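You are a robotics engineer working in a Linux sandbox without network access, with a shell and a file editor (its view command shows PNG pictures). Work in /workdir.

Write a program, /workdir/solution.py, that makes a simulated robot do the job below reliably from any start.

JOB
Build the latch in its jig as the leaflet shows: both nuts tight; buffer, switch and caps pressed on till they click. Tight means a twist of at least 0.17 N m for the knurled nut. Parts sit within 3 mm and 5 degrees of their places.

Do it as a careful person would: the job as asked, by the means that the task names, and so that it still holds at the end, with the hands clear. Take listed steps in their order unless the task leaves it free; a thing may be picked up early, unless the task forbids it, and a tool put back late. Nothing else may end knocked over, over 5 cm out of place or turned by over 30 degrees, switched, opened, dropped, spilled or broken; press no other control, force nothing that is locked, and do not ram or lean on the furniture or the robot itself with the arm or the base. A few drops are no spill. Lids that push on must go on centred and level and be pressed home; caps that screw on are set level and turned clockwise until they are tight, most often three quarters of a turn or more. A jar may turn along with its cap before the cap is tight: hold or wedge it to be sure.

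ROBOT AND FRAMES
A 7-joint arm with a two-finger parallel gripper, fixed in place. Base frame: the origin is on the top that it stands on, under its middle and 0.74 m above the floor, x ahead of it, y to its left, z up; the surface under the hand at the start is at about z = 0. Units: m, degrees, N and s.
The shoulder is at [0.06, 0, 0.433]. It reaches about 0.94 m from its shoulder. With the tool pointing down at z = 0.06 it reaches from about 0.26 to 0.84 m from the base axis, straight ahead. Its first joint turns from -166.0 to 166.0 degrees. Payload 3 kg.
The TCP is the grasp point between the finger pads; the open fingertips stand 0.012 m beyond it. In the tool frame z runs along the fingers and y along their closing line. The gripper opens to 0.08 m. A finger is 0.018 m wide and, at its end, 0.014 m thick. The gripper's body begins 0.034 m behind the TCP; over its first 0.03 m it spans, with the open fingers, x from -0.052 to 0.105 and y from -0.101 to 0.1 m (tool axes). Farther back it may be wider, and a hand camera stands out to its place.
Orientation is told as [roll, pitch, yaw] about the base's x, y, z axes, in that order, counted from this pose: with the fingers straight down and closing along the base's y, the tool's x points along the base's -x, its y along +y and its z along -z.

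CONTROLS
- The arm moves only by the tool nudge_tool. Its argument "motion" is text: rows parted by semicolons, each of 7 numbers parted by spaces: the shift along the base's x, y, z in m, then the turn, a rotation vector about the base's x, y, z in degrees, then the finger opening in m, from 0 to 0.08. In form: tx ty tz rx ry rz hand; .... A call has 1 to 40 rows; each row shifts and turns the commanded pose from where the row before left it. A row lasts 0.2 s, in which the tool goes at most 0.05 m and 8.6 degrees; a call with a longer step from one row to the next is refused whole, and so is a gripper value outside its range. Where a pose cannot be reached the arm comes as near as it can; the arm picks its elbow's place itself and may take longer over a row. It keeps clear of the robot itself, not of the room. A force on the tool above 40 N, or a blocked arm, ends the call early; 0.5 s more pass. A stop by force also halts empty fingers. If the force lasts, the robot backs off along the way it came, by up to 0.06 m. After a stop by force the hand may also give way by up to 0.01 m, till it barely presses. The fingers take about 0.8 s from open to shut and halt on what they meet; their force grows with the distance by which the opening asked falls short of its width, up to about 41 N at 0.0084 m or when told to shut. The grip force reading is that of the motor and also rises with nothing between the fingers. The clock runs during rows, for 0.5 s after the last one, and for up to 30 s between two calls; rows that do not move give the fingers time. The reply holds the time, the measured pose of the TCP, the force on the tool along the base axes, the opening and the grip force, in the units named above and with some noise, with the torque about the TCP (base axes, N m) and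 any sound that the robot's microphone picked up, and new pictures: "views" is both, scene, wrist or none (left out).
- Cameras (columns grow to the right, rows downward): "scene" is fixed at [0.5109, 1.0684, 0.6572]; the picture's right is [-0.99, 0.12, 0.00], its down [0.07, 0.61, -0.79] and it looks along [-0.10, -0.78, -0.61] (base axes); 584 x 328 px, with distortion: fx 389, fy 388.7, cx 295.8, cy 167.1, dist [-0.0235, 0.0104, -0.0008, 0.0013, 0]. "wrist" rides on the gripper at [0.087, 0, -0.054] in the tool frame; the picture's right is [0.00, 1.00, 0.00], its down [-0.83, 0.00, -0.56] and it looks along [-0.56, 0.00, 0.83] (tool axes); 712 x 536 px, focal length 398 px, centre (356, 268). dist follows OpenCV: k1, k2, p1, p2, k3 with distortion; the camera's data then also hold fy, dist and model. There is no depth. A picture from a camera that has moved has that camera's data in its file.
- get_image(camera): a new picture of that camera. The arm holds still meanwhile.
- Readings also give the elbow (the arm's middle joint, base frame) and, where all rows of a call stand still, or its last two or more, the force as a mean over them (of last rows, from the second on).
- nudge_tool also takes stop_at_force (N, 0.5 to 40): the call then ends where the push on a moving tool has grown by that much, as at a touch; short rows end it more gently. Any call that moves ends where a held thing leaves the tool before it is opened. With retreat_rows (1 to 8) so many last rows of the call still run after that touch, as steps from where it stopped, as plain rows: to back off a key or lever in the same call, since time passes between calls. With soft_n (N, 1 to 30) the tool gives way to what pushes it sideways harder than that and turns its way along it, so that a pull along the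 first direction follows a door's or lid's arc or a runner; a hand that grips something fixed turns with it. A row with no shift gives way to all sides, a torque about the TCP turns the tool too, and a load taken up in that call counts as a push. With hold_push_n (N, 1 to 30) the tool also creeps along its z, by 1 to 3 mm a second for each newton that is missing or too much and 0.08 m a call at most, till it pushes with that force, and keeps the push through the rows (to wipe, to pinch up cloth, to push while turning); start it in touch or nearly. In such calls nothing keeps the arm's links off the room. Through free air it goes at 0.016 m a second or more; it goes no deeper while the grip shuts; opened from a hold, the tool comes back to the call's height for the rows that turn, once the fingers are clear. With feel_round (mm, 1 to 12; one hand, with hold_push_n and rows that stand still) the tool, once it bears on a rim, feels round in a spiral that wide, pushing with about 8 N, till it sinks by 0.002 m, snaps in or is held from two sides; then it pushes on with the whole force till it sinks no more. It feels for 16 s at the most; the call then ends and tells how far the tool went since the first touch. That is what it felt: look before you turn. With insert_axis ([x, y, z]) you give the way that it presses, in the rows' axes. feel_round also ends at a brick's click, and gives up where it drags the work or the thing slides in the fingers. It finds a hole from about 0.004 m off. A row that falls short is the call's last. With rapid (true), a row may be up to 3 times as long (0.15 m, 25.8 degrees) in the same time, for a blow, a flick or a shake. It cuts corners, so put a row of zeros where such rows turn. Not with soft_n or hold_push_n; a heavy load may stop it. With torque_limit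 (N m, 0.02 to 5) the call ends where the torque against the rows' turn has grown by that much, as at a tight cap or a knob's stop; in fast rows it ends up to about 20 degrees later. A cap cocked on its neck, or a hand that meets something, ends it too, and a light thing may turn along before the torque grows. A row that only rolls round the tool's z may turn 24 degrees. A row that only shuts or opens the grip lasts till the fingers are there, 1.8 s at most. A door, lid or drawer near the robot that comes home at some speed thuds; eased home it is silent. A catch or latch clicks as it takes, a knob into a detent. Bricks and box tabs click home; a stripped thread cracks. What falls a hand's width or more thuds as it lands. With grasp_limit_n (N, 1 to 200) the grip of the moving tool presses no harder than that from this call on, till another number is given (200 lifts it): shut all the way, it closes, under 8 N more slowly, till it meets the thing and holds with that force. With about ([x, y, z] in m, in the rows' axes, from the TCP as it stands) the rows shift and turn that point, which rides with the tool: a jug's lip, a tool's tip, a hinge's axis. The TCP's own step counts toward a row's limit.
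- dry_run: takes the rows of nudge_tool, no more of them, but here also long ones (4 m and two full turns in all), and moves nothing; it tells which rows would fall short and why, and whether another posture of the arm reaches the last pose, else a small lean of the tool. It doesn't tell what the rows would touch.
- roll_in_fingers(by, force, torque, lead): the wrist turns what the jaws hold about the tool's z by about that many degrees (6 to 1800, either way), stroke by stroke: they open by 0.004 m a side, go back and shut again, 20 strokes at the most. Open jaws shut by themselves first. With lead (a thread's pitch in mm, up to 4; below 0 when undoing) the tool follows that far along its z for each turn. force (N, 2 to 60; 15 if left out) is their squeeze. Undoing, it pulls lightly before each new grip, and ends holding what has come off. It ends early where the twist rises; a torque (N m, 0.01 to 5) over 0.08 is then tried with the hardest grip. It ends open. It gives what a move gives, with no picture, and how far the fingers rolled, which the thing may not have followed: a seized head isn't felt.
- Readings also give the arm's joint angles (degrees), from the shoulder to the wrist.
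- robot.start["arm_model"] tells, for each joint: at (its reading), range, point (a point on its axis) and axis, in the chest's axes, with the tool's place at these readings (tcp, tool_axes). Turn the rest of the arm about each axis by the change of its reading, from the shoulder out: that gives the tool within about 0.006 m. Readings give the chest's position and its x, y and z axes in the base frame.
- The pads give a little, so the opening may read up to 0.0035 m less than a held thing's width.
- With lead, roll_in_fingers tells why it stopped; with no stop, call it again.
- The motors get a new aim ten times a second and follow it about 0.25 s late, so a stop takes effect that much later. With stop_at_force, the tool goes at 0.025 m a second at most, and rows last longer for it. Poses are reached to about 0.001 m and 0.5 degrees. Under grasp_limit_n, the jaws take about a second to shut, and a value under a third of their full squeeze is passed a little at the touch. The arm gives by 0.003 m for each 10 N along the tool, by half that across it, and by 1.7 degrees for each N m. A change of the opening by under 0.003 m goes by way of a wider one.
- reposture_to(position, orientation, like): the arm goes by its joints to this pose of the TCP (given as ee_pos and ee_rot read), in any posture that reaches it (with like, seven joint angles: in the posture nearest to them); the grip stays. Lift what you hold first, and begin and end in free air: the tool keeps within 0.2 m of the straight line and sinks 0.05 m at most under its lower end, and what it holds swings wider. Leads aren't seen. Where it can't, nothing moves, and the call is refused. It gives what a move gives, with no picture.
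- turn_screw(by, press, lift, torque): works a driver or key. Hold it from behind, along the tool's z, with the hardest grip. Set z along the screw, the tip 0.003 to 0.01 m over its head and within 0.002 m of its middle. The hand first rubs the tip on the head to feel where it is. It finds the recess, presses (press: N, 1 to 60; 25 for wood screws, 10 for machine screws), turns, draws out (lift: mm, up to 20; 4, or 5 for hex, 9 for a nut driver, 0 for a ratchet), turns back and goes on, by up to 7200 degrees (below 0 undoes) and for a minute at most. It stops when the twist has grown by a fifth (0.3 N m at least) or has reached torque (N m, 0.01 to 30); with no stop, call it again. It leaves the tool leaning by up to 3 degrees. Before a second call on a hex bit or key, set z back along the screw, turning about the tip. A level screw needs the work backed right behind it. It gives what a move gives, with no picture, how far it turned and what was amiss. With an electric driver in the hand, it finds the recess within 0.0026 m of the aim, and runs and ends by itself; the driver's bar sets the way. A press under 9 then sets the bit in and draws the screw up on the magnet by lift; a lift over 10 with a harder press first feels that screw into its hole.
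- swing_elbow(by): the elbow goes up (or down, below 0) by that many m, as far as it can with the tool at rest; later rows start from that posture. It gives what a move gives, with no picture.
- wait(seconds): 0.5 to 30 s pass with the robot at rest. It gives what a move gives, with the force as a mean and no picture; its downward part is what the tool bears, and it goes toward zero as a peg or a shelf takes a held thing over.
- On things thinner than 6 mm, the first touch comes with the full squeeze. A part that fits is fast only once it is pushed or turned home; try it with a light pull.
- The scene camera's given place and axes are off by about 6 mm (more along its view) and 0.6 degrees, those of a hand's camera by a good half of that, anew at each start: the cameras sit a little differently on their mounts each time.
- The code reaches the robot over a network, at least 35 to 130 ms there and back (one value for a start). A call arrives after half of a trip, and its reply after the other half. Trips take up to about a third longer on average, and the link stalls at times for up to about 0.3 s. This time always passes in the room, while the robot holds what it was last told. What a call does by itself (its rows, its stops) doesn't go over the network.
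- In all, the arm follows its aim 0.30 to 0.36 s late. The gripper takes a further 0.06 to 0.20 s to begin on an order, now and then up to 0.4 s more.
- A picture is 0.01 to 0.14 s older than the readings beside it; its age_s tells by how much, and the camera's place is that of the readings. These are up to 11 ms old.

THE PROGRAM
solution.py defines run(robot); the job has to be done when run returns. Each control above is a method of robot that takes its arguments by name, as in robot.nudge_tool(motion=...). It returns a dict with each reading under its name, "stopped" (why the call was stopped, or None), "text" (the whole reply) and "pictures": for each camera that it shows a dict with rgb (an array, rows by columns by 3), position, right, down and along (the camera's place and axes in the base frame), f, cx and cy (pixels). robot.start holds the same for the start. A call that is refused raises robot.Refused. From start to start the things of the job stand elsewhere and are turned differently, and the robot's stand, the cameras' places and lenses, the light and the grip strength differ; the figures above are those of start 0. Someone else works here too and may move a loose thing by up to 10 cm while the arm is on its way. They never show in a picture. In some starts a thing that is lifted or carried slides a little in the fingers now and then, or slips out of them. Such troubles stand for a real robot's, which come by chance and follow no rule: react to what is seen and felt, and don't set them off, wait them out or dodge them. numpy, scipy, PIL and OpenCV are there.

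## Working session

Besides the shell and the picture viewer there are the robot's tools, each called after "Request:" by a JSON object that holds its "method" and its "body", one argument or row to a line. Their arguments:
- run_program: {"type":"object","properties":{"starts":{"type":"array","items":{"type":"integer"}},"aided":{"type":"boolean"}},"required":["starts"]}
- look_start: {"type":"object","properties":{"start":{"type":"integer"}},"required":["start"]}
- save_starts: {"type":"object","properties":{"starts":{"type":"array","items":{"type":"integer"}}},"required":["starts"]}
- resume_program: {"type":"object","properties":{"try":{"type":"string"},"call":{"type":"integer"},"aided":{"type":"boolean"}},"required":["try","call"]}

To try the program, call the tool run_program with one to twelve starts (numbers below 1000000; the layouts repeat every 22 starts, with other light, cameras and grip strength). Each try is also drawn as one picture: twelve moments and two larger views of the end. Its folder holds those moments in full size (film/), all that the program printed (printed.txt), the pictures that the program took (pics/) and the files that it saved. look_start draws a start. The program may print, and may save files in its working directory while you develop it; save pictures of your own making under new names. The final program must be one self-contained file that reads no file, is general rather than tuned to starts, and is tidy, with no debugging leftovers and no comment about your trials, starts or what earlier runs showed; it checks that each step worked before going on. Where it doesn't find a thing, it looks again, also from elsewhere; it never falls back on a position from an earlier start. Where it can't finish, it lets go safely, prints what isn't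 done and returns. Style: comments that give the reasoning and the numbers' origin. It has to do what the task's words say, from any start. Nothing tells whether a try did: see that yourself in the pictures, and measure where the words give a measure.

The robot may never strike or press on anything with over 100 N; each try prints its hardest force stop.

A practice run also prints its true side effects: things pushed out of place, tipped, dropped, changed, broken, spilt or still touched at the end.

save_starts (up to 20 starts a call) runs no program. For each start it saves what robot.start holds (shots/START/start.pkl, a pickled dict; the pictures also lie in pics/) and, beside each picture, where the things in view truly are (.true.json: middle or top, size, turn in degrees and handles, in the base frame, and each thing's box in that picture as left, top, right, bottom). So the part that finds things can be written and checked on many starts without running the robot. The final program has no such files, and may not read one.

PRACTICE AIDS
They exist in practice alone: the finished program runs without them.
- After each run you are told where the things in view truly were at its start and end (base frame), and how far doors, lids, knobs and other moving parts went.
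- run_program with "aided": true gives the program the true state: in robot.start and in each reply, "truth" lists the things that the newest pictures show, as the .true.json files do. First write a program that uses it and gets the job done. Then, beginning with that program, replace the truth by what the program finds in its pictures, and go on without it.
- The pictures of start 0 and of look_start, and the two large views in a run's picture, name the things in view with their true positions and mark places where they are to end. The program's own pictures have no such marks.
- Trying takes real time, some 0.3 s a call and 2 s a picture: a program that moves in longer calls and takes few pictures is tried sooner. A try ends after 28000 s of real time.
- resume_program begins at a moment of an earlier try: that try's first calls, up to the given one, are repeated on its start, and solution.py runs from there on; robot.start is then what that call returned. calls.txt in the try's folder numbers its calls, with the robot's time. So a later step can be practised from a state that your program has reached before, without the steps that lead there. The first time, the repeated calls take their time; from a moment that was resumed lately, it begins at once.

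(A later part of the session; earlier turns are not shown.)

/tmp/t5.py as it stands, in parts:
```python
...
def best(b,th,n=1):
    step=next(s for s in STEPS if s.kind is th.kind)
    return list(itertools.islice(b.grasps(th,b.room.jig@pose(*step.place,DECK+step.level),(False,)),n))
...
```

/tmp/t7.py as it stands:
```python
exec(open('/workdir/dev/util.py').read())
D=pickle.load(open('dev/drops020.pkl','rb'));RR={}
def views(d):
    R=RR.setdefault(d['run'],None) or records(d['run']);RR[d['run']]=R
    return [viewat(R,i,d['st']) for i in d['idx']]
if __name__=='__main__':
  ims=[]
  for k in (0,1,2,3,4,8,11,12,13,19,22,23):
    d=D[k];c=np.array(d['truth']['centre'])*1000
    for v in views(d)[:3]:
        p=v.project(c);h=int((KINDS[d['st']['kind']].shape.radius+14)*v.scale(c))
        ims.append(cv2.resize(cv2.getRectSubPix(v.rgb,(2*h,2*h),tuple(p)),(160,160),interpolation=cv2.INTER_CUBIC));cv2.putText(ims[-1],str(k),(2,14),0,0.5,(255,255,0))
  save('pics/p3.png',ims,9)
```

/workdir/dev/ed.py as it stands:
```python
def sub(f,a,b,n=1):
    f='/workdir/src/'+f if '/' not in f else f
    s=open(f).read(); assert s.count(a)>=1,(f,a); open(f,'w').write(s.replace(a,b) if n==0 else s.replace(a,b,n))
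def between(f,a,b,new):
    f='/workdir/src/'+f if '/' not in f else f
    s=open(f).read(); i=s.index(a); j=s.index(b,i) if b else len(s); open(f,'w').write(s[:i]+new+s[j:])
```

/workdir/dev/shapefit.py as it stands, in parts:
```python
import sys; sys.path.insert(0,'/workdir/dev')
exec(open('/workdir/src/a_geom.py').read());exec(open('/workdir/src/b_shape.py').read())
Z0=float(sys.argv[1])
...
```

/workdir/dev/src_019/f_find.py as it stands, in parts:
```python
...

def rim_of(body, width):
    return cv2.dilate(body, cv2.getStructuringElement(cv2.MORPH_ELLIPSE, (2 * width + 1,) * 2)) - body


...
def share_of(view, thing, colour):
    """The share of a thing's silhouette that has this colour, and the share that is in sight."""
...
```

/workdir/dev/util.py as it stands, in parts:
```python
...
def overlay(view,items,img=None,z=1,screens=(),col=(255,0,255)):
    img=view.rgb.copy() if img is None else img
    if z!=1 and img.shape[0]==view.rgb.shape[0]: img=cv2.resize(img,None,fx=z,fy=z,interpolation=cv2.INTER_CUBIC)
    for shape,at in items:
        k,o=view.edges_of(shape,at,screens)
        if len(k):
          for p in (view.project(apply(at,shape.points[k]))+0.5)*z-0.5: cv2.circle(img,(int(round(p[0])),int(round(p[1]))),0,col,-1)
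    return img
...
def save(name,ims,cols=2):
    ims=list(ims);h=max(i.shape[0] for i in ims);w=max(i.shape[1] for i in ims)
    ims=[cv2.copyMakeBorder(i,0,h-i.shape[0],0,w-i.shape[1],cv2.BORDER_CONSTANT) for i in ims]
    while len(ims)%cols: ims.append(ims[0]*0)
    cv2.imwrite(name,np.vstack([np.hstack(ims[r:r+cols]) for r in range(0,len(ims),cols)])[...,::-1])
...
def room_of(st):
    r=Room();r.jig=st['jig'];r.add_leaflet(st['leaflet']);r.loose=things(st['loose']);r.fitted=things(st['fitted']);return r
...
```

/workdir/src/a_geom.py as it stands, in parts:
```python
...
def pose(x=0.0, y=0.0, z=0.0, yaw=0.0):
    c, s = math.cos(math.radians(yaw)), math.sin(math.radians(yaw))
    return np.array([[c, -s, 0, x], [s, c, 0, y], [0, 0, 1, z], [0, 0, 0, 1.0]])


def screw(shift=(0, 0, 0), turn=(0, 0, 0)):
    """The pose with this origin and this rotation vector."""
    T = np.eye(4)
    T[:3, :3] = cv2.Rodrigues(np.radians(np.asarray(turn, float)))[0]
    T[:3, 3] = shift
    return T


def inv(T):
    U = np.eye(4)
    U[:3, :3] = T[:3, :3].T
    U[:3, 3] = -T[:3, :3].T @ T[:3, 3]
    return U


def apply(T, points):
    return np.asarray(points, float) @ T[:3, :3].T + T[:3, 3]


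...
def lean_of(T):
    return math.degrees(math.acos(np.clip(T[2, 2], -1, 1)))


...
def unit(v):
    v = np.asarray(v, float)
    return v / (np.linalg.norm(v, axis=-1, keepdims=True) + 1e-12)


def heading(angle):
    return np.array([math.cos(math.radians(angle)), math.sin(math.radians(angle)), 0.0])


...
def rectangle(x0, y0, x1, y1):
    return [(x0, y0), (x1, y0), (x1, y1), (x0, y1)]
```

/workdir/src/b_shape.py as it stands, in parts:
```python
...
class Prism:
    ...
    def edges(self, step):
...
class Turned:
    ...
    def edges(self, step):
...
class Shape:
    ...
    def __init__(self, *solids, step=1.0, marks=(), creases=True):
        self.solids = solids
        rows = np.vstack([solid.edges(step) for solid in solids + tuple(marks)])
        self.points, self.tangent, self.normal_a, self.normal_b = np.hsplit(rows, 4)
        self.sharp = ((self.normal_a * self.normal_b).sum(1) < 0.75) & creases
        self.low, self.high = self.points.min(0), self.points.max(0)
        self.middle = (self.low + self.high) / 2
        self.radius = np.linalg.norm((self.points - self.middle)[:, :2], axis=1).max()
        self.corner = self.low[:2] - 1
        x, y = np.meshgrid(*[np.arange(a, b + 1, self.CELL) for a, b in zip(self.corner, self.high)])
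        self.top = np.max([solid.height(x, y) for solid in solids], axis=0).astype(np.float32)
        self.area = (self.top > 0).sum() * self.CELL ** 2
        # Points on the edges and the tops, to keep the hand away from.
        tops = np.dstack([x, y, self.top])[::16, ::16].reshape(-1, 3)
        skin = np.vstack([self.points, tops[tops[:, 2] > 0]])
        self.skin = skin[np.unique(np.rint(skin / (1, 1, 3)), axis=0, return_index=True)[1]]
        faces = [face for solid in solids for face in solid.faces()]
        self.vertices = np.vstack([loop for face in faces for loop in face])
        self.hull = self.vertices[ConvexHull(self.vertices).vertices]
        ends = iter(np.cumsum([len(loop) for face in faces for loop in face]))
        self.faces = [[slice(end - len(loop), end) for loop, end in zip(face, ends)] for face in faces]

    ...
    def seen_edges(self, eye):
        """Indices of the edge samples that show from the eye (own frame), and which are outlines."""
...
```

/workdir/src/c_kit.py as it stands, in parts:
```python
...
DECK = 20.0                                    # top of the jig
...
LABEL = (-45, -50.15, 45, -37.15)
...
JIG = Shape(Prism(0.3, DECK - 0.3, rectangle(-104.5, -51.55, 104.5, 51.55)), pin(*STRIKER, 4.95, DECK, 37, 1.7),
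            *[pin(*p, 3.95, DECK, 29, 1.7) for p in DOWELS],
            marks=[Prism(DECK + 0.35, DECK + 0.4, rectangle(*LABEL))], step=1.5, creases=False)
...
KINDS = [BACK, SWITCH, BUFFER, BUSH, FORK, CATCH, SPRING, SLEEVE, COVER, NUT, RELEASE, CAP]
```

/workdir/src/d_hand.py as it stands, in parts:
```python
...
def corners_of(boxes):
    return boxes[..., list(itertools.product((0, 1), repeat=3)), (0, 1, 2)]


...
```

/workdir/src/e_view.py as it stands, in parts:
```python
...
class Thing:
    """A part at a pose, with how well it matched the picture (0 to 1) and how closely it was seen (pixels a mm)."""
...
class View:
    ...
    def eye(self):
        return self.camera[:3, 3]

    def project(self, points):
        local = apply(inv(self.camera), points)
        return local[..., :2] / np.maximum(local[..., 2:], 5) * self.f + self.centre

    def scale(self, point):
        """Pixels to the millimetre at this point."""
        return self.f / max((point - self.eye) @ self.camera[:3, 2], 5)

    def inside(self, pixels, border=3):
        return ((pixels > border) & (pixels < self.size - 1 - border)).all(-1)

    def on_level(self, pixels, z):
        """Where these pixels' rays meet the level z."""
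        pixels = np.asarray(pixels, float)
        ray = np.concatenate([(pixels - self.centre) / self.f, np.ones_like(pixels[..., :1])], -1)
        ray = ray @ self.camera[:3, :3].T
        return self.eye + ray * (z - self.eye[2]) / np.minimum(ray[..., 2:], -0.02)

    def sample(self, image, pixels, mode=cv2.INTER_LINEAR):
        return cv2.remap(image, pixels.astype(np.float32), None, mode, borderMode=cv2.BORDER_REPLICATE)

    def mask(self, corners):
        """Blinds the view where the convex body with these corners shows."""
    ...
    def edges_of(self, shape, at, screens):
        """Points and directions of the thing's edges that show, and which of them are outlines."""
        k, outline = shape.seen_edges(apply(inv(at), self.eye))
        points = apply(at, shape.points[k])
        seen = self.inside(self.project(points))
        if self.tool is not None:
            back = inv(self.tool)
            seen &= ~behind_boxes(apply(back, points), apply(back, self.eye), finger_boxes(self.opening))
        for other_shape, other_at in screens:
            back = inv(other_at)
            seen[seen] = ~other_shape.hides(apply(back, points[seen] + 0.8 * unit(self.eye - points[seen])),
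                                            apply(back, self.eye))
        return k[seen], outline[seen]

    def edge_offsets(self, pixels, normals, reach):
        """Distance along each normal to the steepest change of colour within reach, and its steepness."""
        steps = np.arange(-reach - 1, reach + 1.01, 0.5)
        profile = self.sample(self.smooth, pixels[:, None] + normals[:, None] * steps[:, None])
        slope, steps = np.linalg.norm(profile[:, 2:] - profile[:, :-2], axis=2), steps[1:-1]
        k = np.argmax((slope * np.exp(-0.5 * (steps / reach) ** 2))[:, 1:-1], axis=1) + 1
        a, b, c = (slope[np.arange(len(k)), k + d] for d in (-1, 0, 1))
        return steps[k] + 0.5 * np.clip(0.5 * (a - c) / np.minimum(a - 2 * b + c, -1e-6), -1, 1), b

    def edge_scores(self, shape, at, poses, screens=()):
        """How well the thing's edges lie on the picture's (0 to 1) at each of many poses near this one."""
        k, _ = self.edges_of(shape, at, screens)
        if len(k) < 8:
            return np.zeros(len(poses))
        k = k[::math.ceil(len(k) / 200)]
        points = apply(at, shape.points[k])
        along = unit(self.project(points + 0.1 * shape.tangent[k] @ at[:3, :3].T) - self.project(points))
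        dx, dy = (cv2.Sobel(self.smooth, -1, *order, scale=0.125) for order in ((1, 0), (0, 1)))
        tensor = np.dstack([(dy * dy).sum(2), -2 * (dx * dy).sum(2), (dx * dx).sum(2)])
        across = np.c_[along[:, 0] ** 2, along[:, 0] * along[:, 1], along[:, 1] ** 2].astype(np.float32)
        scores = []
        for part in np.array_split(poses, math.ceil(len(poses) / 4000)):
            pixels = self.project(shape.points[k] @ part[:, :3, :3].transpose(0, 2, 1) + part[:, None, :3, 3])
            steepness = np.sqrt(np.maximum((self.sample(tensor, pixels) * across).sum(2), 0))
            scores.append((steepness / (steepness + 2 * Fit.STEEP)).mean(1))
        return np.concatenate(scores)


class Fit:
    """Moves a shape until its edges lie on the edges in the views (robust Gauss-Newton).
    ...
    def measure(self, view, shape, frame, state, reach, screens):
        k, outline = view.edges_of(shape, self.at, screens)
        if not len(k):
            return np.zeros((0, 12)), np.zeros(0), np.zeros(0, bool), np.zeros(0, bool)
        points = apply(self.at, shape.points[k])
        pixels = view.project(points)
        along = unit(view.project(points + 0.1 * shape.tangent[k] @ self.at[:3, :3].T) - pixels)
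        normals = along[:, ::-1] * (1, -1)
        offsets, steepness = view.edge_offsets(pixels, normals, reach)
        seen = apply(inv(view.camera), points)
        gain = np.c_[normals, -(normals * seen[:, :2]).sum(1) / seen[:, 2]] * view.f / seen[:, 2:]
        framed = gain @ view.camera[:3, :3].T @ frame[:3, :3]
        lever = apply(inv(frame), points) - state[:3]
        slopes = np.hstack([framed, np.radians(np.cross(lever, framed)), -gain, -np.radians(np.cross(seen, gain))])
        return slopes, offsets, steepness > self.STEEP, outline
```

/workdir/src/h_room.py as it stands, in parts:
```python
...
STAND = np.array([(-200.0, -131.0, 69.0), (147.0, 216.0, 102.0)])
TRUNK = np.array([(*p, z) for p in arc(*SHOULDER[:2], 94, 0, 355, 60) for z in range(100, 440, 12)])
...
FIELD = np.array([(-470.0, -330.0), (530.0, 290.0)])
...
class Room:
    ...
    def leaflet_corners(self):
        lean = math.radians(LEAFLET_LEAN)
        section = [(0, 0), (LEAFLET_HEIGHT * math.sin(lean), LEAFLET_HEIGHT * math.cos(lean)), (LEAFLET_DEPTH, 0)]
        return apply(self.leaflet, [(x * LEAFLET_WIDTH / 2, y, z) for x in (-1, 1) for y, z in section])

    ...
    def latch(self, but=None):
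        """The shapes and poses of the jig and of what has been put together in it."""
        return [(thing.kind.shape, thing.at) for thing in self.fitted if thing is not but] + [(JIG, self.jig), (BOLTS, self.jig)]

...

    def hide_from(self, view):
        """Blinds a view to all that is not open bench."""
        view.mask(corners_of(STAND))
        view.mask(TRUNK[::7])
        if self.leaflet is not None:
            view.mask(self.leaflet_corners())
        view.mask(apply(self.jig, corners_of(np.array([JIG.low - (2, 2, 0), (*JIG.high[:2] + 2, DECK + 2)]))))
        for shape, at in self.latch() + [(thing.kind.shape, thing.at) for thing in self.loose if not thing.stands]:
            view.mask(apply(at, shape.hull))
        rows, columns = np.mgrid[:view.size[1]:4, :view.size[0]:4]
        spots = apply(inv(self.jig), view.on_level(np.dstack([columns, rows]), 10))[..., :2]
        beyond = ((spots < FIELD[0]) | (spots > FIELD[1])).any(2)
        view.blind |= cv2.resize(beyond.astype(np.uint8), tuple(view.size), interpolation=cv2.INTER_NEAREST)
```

View /workdir/pics/p3.png

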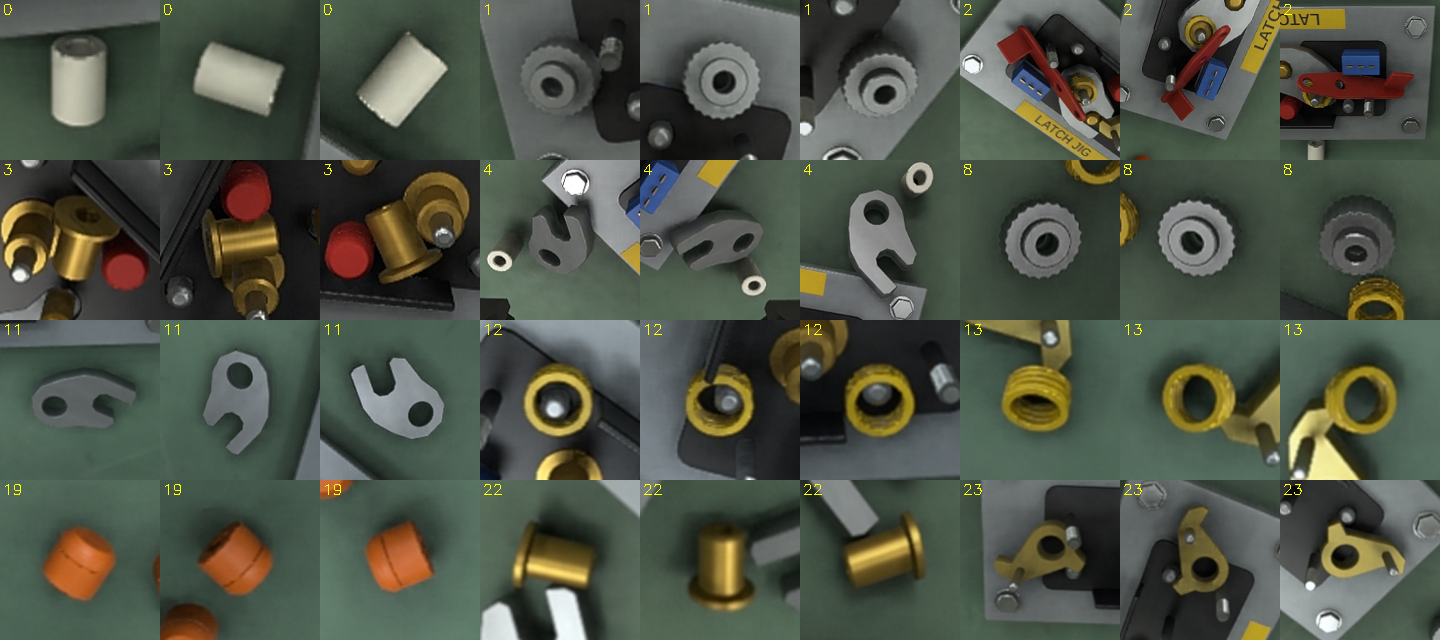

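```bash
cd /workdir; cat > src/f_stray.py <<'E'
# ---------------------------------------------------------------------------------------------
# Finding a part that has fallen, and may lie anyhow: on its side, upside down, or against something
# ---------------------------------------------------------------------------------------------

class Clues:
    """The edges in a view that may belong to a stray part: those next to its colour that none of
    the known shapes accounts for, sorted by direction."""
    DIRECTIONS = 6
    UNKNOWN = 0.2       # what a hidden or accounted-for pixel counts; a good edge counts about 0.7

    def __init__(self, view, colour, known):
        self.view, self.maps = view, {}
        taken = np.zeros_like(view.blind)
        for shape, at in known:
            pixels = view.project(apply(at, shape.points))
            taken[tuple(np.rint(pixels[view.inside(pixels)]).astype(int).T[::-1])] = 1
        self.taken = (spread(taken, 3) | view.blind) > 0
        tensor = view.gradients()
        total = tensor[..., 0] + tensor[..., 2] + 1e-3
        steepness = np.sqrt(total)
        self.strength = (np.maximum(steepness - Fit.STEEP / 2, 0) / (steepness + Fit.STEEP)
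                         * spread(view.colours[colour].astype(np.uint8), 2) * ~self.taken)
        along = [heading(180 * i / self.DIRECTIONS) for i in range(self.DIRECTIONS)]
        self.edges = [(self.strength * (tensor @ (x * x, x * y, y * y) / total) ** 2).astype(np.float32) for x, y, _ in along]

    def density(self, spots, radius):
        """How much there is of them within about this radius of each spot; -1 out of sight."""
        view = self.view
        blur = 0.6 * radius * view.scale(spots.mean((0, 1)))
        weights = [cv2.GaussianBlur(image.astype(np.float32), (0, 0), blur) for image in (self.strength, ~self.taken)]
        pixels = view.project(spots)
        strength, free = (view.sample(image, pixels) for image in weights)
        return np.where(view.inside(pixels) & (free > 0.15), strength / (free + 0.3), -1)

    def scores(self, shape, at, poses, slack):
        """How well a shape's edges meet them, give or take `slack` mm, at each of many poses near this one."""
        view = self.view
        reach = max(1, round(slack * view.scale(apply(at, shape.middle))))
        if reach not in self.maps:
            maps = [np.maximum(cv2.blur(spread(edges, reach), (reach | 1,) * 2), self.UNKNOWN * self.taken) for edges in self.edges]
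            self.maps[reach] = np.pad(maps, ((0, 0), (1, 1), (1, 1)), constant_values=self.UNKNOWN)
        k, _ = shape.seen_edges(apply(inv(at), view.eye))
        k = k[::math.ceil(len(k) / (50 if slack > 1.5 else 120))]
        along = view.directions(shape, at, k)
        sort = np.rint(np.arctan2(along[:, 1], along[:, 0]) / np.pi * self.DIRECTIONS).astype(int) % self.DIRECTIONS
        pixels = view.project(shape.points[k] @ poses[:, :3, :3].transpose(0, 2, 1) + poses[:, None, :3, 3])
        columns, rows = np.moveaxis(np.clip(pixels + 1.5, 0, view.size + 1).astype(int), -1, 0)
        return self.maps[reach][sort, rows, columns].mean(1)


def attitudes(kind):
    """Turns about 20 degrees apart that cover all the ways a part may lie. The plates are too wide to overturn."""
    for lean in range(0, 41 if kind.dark is not None else 91 if kind.reversible else 181, 18):
        for towards in np.linspace(0, 360, max(1, round(18 * math.sin(math.radians(lean)))), endpoint=False):
            for yaw in np.arange(0, max(kind.period, 1), 20):
                yield screw(turn=lean * heading(towards)) @ pose(yaw=yaw) @ pose(*-kind.shape.middle)


def likely_spots(clues, shape, near, reach):
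    """Places, the likeliest first, at which all the views that show them have unexplained edges."""
    step = max(3.0, shape.size / 6)
    x, z = np.arange(-reach, reach, step), np.arange(4.0, 75, step)
    spots = np.stack(np.meshgrid(near[0] + x, near[1] + x, z), -1).reshape(len(x), -1, 3)
    densities = np.array([clue.density(spots, shape.size) for clue in clues]).reshape(len(clues), -1)
    seen, spots = densities >= 0, spots.reshape(-1, 3)
    worth = (np.sqrt(np.maximum(densities, 0)).sum(0) / np.maximum(seen.sum(0), 2)
             * np.where(seen, densities, 1).min(0) ** 0.25)
    while worth.max() > 0.02:
        spot = spots[np.argmax(worth)]
        yield spot
        worth[np.linalg.norm((spots - spot) * (1, 1, 0.4), axis=1) < shape.size] = 0


def search_spot(clues, kind, spot):
    """Poses of a part round a spot that suit the clues: tried on a grid, then refined by ever smaller random steps."""
    shape, slack, chance = kind.shape, kind.shape.size / 6, np.random.default_rng(0)

    def best_of(at, poses):
        poses[:, 2, 3] -= np.minimum((poses[:, 2, :3] @ shape.hull.T).min(1) + poses[:, 2, 3], 0)      # not into the bench
        scores = sum(clue.scores(shape, at, poses, slack) for clue in clues)
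        return scores.max(), poses[np.argmax(scores)]

    grid = np.array([pose(*spot + np.multiply(cell, (1.3, 1.3, 2)) * slack) for cell in itertools.product(range(-2, 3), repeat=3)])
    found = [best_of(pose(*spot) @ turn, grid @ turn) for turn in attitudes(kind)]
    for keep in (40, 20, 10, 6):
        found.sort(key=lambda entry: -entry[0])
        moves = np.tile(np.eye(4), (400, 1, 1))
        moves[1:, :3, :3] = Rotation.from_rotvec(chance.normal(0, 0.8 * slack / shape.size, (399, 3))).as_matrix()
        moves[1:, :3, 3] = chance.normal(0, 0.6 * slack, (399, 3))
        slack = max(0.55 * slack, 0.5)
        frames = [(pose(*apply(at, shape.middle)), at) for _, at in found[:keep]]
        found = [best_of(at, frame @ moves @ inv(frame) @ at) for frame, at in frames]
    return [at for _, at in found]


def verify(views, kind, at, screens):
    """Fits a part to several views, and scores it by its edges and its colour."""
    shape = kind.shape
    at = Fit(views, shape, at, (2, 2, 2, 6, 6, 6), reaches=(4, 3, 2, 2, 1.5), screens=screens).at
    at = Fit(views, shape, at, (1, 1, 1, 3, 3, 3), reaches=(1.5, 1.5), screens=screens).at
    scores = []
    for view in views:
        k, _ = view.edges_of(shape, at, screens)
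        if len(k) > 0.4 * len(shape.seen_edges(apply(inv(at), view.eye))[0]):
            pixels = view.project(apply(at, shape.points[k]))
            offsets, steepness = view.edge_offsets(pixels, view.directions(shape, at, k)[:, ::-1] * (1, -1), 2)
            colour = share_of(view, Thing(kind, at), view.colours[kind.colour])[0]
            scores.append(np.mean(steepness / (steepness + Fit.STEEP / 2) * np.exp(-0.5 * offsets ** 2)) * min(1, 0.4 + colour))
    return Thing(kind, at, sum(scores) / max(len(scores), 2), 2.0)
E
python3 - <<'E'
exec(open('dev/ed.py').read())
sub('b_shape.py','''        self.corner = self.low''','''        self.size = np.linalg.norm(self.points - self.middle, axis=1).max()
        self.corner = self.low''')
sub('f_find.py','''def rim_of(body, width):
    return cv2.dilate(body, cv2.getStructuringElement(cv2.MORPH_ELLIPSE, (2 * width + 1,) * 2)) - body
''','''def spread(image, width):
    return cv2.dilate(image, cv2.getStructuringElement(cv2.MORPH_ELLIPSE, (2 * width + 1,) * 2))


def rim_of(body, width):
    return spread(body, width) - body
''')
sub('e_view.py','''    def edge_offsets(self''','''    def directions(self, shape, at, k):
        """The way these edge samples run in the picture."""
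        points = apply(at, shape.points[k])
        return unit(self.project(points + 0.1 * shape.tangent[k] @ at[:3, :3].T) - self.project(points))

    def gradients(self):
        """For each pixel, the factors of xx, xy and yy that give the squared steepness across an edge running along (x, y)."""
        dx, dy = (cv2.Sobel(self.smooth, -1, *order, scale=0.125) for order in ((1, 0), (0, 1)))
        return np.dstack([(dy * dy).sum(2), -2 * (dx * dy).sum(2), (dx * dx).sum(2)])

    def edge_offsets(self''')
between('e_view.py','''        points = apply(at, shape.points[k])
        along = unit(self.project(points + 0.1 * shape.tangent[k] @ at[:3, :3].T) - self.project(points))
        dx, dy''','        across = np.c_','''        along, tensor = self.directions(shape, at, k), self.gradients()
''')
sub('e_view.py','''        along = unit(view.project(points + 0.1 * shape.tangent[k] @ self.at[:3, :3].T) - pixels)
        normals = along[:, ::-1] * (1, -1)
''','''        normals = view.directions(shape, self.at, k)[:, ::-1] * (1, -1)
''')
between('h_room.py','    def hide_from(self',None,'''    def hide_surroundings(self, view):
        """Blinds a view to all that is neither bench nor jig, and to the label's lettering."""
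        view.mask(corners_of(STAND))
        view.mask(TRUNK[::7])
        view.mask(apply(self.jig, [(x, y, DECK) for x, y in rectangle(*LABEL)]))
        if self.leaflet is not None:
            view.mask(self.leaflet_corners())
        rows, columns = np.mgrid[:view.size[1]:4, :view.size[0]:4]
        spots = apply(inv(self.jig), view.on_level(np.dstack([columns, rows]), 10))[..., :2]
        beyond = ((spots < FIELD[0]) | (spots > FIELD[1])).any(2)
        view.blind |= cv2.resize(beyond.astype(np.uint8), tuple(view.size), interpolation=cv2.INTER_NEAREST)

    def hide_from(self, view):
        """Blinds a view to all that is not open bench."""
        self.hide_surroundings(view)
        view.mask(apply(self.jig, corners_of(np.array([JIG.low - (2, 2, 0), (*JIG.high[:2] + 2, DECK + 2)]))))
        for shape, at in self.latch() + [(thing.kind.shape, thing.at) for thing in self.loose if not thing.stands]:
            view.mask(apply(at, shape.hull))
''')
E
cat > /tmp/t8.py <<'E'
exec(open('/tmp/t7.py').read().split("if __name__")[0])
sel=[int(a) for a in sys.argv[2:]] or range(len(D));ims=[]
for k in sel:
    d=D[k];st=d['st'];kind=KINDS[st['kind']];V=views(d);room=room_of(st);t0=time.time()
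    for v in V: room.hide_surroundings(v)
    known=room.latch()+[(t.kind.shape,t.at) for t in room.loose]
    for e in D[:k]:
        if e['run']==d['run'] and e['truth']:
            for v in V: v.mask(np.array(e['truth']['centre'])*1000+corners_of(np.array([(-1,-1,-1),(1,1,1)]))*KINDS[e['st']['kind']].shape.size*0.75) if KINDS[e['st']['kind']].colour==kind.colour else 0
    C=[Clues(v,kind.colour,known) for v in V];c=np.array(d['truth']['centre'])*1000 if d['truth'] else np.zeros(3);out=[];best=None
    for spot in itertools.islice(likely_spots(C,kind.shape,st['where'],170),3):
        T=sorted([verify(V,kind,at,room.latch()) for at in search_spot(C,kind,spot)],key=lambda t:-t.score)
        out.append(f'spot {(spot-c).round()} -> {(T[0].middle-c).round(1)} '+' '.join(f'{lean_of(t.at):.0f}:{t.score:.2f}' for t in T[:4]))
        if best is None or T[0].score>best.score: best=T[0]
        if best.score>0.6: break
    print(k,kind.name,'true lean',d['truth'] and d['truth']['tilt'],f'{time.time()-t0:.0f}s',*out,sep='\n   ' if len(out)>1 else ' ',flush=True)
    if best:
      for v in V[:3]:
        p=v.project(best.middle);h=int((kind.shape.radius+14)*v.scale(best.middle));im=overlay(v,[(kind.shape,best.at)],z=2)
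        ims.append(cv2.resize(cv2.getRectSubPix(im,(4*h,4*h),tuple(2*p+.5)),(160,160),interpolation=cv2.INTER_AREA));cv2.putText(ims[-1],str(k),(2,14),0,0.5,(255,255,0))
save(sys.argv[1],ims,9)
E
export OMP_NUM_THREADS=1; (python3 /tmp/t8.py pics/p4.png $(seq 0 15) > /tmp/o1.txt 2>&1 &  python3 /tmp/t8.py pics/p5.png $(seq 16 32) > /tmp/o2.txt 2>&1; wait); cat /tmp/o1.txt /tmp/o2.txt
```

```text
0 spacer sleeve true lean 90 2s spot [-1. -1.  0.] -> [ 0.1 -0.4  0.1] 92:0.80 88:0.80 88:0.80 92:0.80
1 knurled nut true lean 171 2s spot [ 0.  0. -4.] -> [-0.6  0.1  0.6] 169:0.68 169:0.68 170:0.68 169:0.68
2 release lever true lean 58 11s spot [  4.   2. -13.] -> [-0.1 -0.4 -0.1] 59:0.69 59:0.69 59:0.68 59:0.68
3 flanged bush true lean 101 2s spot [ 0. -0.  0.] -> [-0.7 -0.1  0.1] 100:0.67 100:0.67 100:0.66 100:0.66
4 forked claw true lean 25 9s spot [ 6. -3. -0.] -> [ 0.5 -0.1  0.5] 25:0.75 25:0.75 25:0.74 25:0.74
5 coil spring true lean 180 2s spot [-1. -1.  3.] -> [-0.2 -0.5  0.8] 1:0.78 1:0.78 0:0.78 1:0.78
6 coil spring true lean 180 2s spot [ 1. -2.  0.] -> [-0.4 -0.2  0.5] 0:0.83 0:0.83 0:0.83 0:0.83
7 knurled nut true lean 0 3s spot [1. 1. 5.] -> [-0.1 -0.6 -0.6] 1:0.67 0:0.67 1:0.67 0:0.66
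8 knurled nut true lean 180 2s spot [ 0. -2. -1.] -> [ 0.2 -0.6 -0.8] 180:0.67 180:0.67 180:0.67 179:0.67
9 release lever true lean 0 11s spot [-2.  0. -7.] -> [-0.4 -0.4 -0.4] 0:0.74 0:0.74 0:0.74 0:0.74
10 push cap true lean None 2s spot [463. 462.   7.] -> [465.9 462.7   7.5] 1:0.84 1:0.84 1:0.84 2:0.83
11 forked claw true lean 180 9s spot [-6.  0. -1.] -> [ 0.7 -0.4 -1.1] 179:0.72 179:0.72 179:0.72 179:0.72
12
   coil spring
   true lean
   0
   4s
   spot [-176.   83.  -23.] -> [-175.6   81.1  -24. ] 9:0.45 8:0.45 8:0.44 8:0.44
   spot [-149.   77.   -8.] -> [-155.2   77.2   -7.8] 47:0.55 18:0.41 18:0.41 17:0.40
   spot [-155.   86.  -20.] -> [-163.2   80.9  -15.7] 46:0.67 46:0.67 46:0.65 41:0.50
13 coil spring true lean 147 2s spot [-3.  1.  1.] -> [-0.1 -0.4 -0.7] 34:0.75 34:0.74 34:0.74 34:0.74
14 spacer sleeve true lean 180 2s spot [-1.  2.  6.] -> [ 0.1 -0.1 -0.3] 1:0.79 1:0.79 0:0.79 1:0.79
15 spacer sleeve true lean 90 1s spot [ 1. -1. -3.] -> [-0.  -0.5  1. ] 82:0.71 98:0.71 82:0.71 82:0.71
16 knurled nut true lean 180 2s spot [-1.  1. -1.] -> [-0.3 -0.1 -1.3] 178:0.73 178:0.72 178:0.72 179:0.72
17 knurled nut true lean 180 2s spot [ 1. -1. -4.] -> [ 0.4 -0.1 -1. ] 176:0.66 176:0.66 178:0.66 175:0.66
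18 release lever true lean 0 10s spot [-2. -2. -7.] -> [ 0.1  0.2 -1.1] 0:0.76 0:0.76 0:0.76 0:0.76
19 push cap true lean 90 1s spot [-0. -1.  2.] -> [0.3 0.5 0.1] 85:0.73 85:0.73 85:0.72 85:0.58
20 push cap true lean None 1s spot [409. 330.   7.] -> [409.3 331.    7.7] 88:0.74 88:0.73 90:0.72 90:0.72
21 cover plate true lean 0 7s spot [ 6. -9. -6.] -> [-0.9  0.1 -1.2] 0:0.69 0:0.69 0:0.69 0:0.69
22 flanged bush true lean 102 2s spot [-1.  2.  2.] -> [-0.1  1.5 -1. ] 105:0.63 105:0.62 105:0.62 105:0.62
23 pawl true lean 7 10s spot [ 2.  0. -8.] -> [-0.7  0.   0.4] 8:0.71 8:0.71 8:0.71 8:0.71
24 flanged bush true lean 102 2s spot [ 0. -0.  2.] -> [-0.3  0.4  0. ] 98:0.64 98:0.64 98:0.64 98:0.64
25 coil spring true lean 0 0s
26 coil spring true lean 0 2s spot [-1. -1.  3.] -> [-0.4 -0.3  0.2] 0:0.81 1:0.80 1:0.80 1:0.80
27 spacer sleeve true lean 90 2s spot [ 1.  1. -3.] -> [-0.3  0.6  0.5] 93:0.73 84:0.73 96:0.72 84:0.72
28
   spacer sleeve
   true lean
   90
   5s
   spot [  63. -172.   15.] -> [  57.8 -182.1    7.9] 91:0.56 54:0.54 88:0.54 55:0.54
   spot [  63. -160.   24.] -> [  69.5 -159.4   27.8] 57:0.47 69:0.44 102:0.41 54:0.39
   spot [  51. -172.   15.] -> [  57.8 -181.8    8.1] 88:0.55 88:0.55 91:0.55 98:0.51
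29 knurled nut true lean 180 3s spot [ 0. -1. -1.] -> [ 0.3 -0.5 -1.2] 176:0.65 176:0.65 176:0.65 177:0.64
30 knurled nut true lean 180 2s spot [ 2.  2. -4.] -> [ 0.4  0.5 -1.2] 176:0.66 176:0.66 176:0.66 176:0.66
31 release lever true lean 0 13s spot [-0. -2. -7.] -> [-0.4 -0.1 -0.9] 0:0.76 0:0.76 0:0.76 0:0.76
32 push cap true lean None 1s spot [423. 356.  10.] -> [422.5 356.7   8.3] 89:0.83 90:0.83 89:0.82 89:0.82
```

```bash
cd /workdir; ls; wc -l src/*.py dev/*.py; cat build.sh
```

```text
__pycache__
build.sh
dev
pics
runs
shots
solution.py
src
start0
    78 src/a_geom.py
   149 src/b_shape.py
   125 src/c_kit.py
    36 src/d_hand.py
   233 src/e_view.py
   153 src/f_find.py
   109 src/f_stray.py
   176 src/g_arm.py
   139 src/h_room.py
   182 src/i_look.py
   312 src/j_handle.py
   204 src/k_build.py
    31 dev/ba.py
    39 dev/ba2.py
    61 dev/ba3.py
    31 dev/base.py
     6 dev/ed.py
    16 dev/ex.py
    34 dev/kin.py
    16 dev/load.py
    61 dev/main_data.py
     5 dev/main_mech.py
    14 dev/main_survey.py
    65 dev/meas.py
    10 dev/mk_state.py
    64 dev/rec.py
    58 dev/shapefit.py
     1 dev/state.py
    23 dev/t_bias.py
    31 dev/t_find.py
    19 dev/t_jig.py
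    56 dev/util.py
    20 dev/x1.py
    26 dev/x2.py
    17 dev/x3.py
  2600 total
#!/bin/bash
# build.sh [dev files...]
cd /workdir
python3 - "$@" <<'PY'
import glob,sys
parts=[open(f).read().strip('\n') for f in sorted(glob.glob('src/*.py'))+sys.argv[1:]]
open('solution.py','w').write('\n\n\n'.join(parts)+'\n')
PY
python3 -m py_compile solution.py && wc -l solution.py
```

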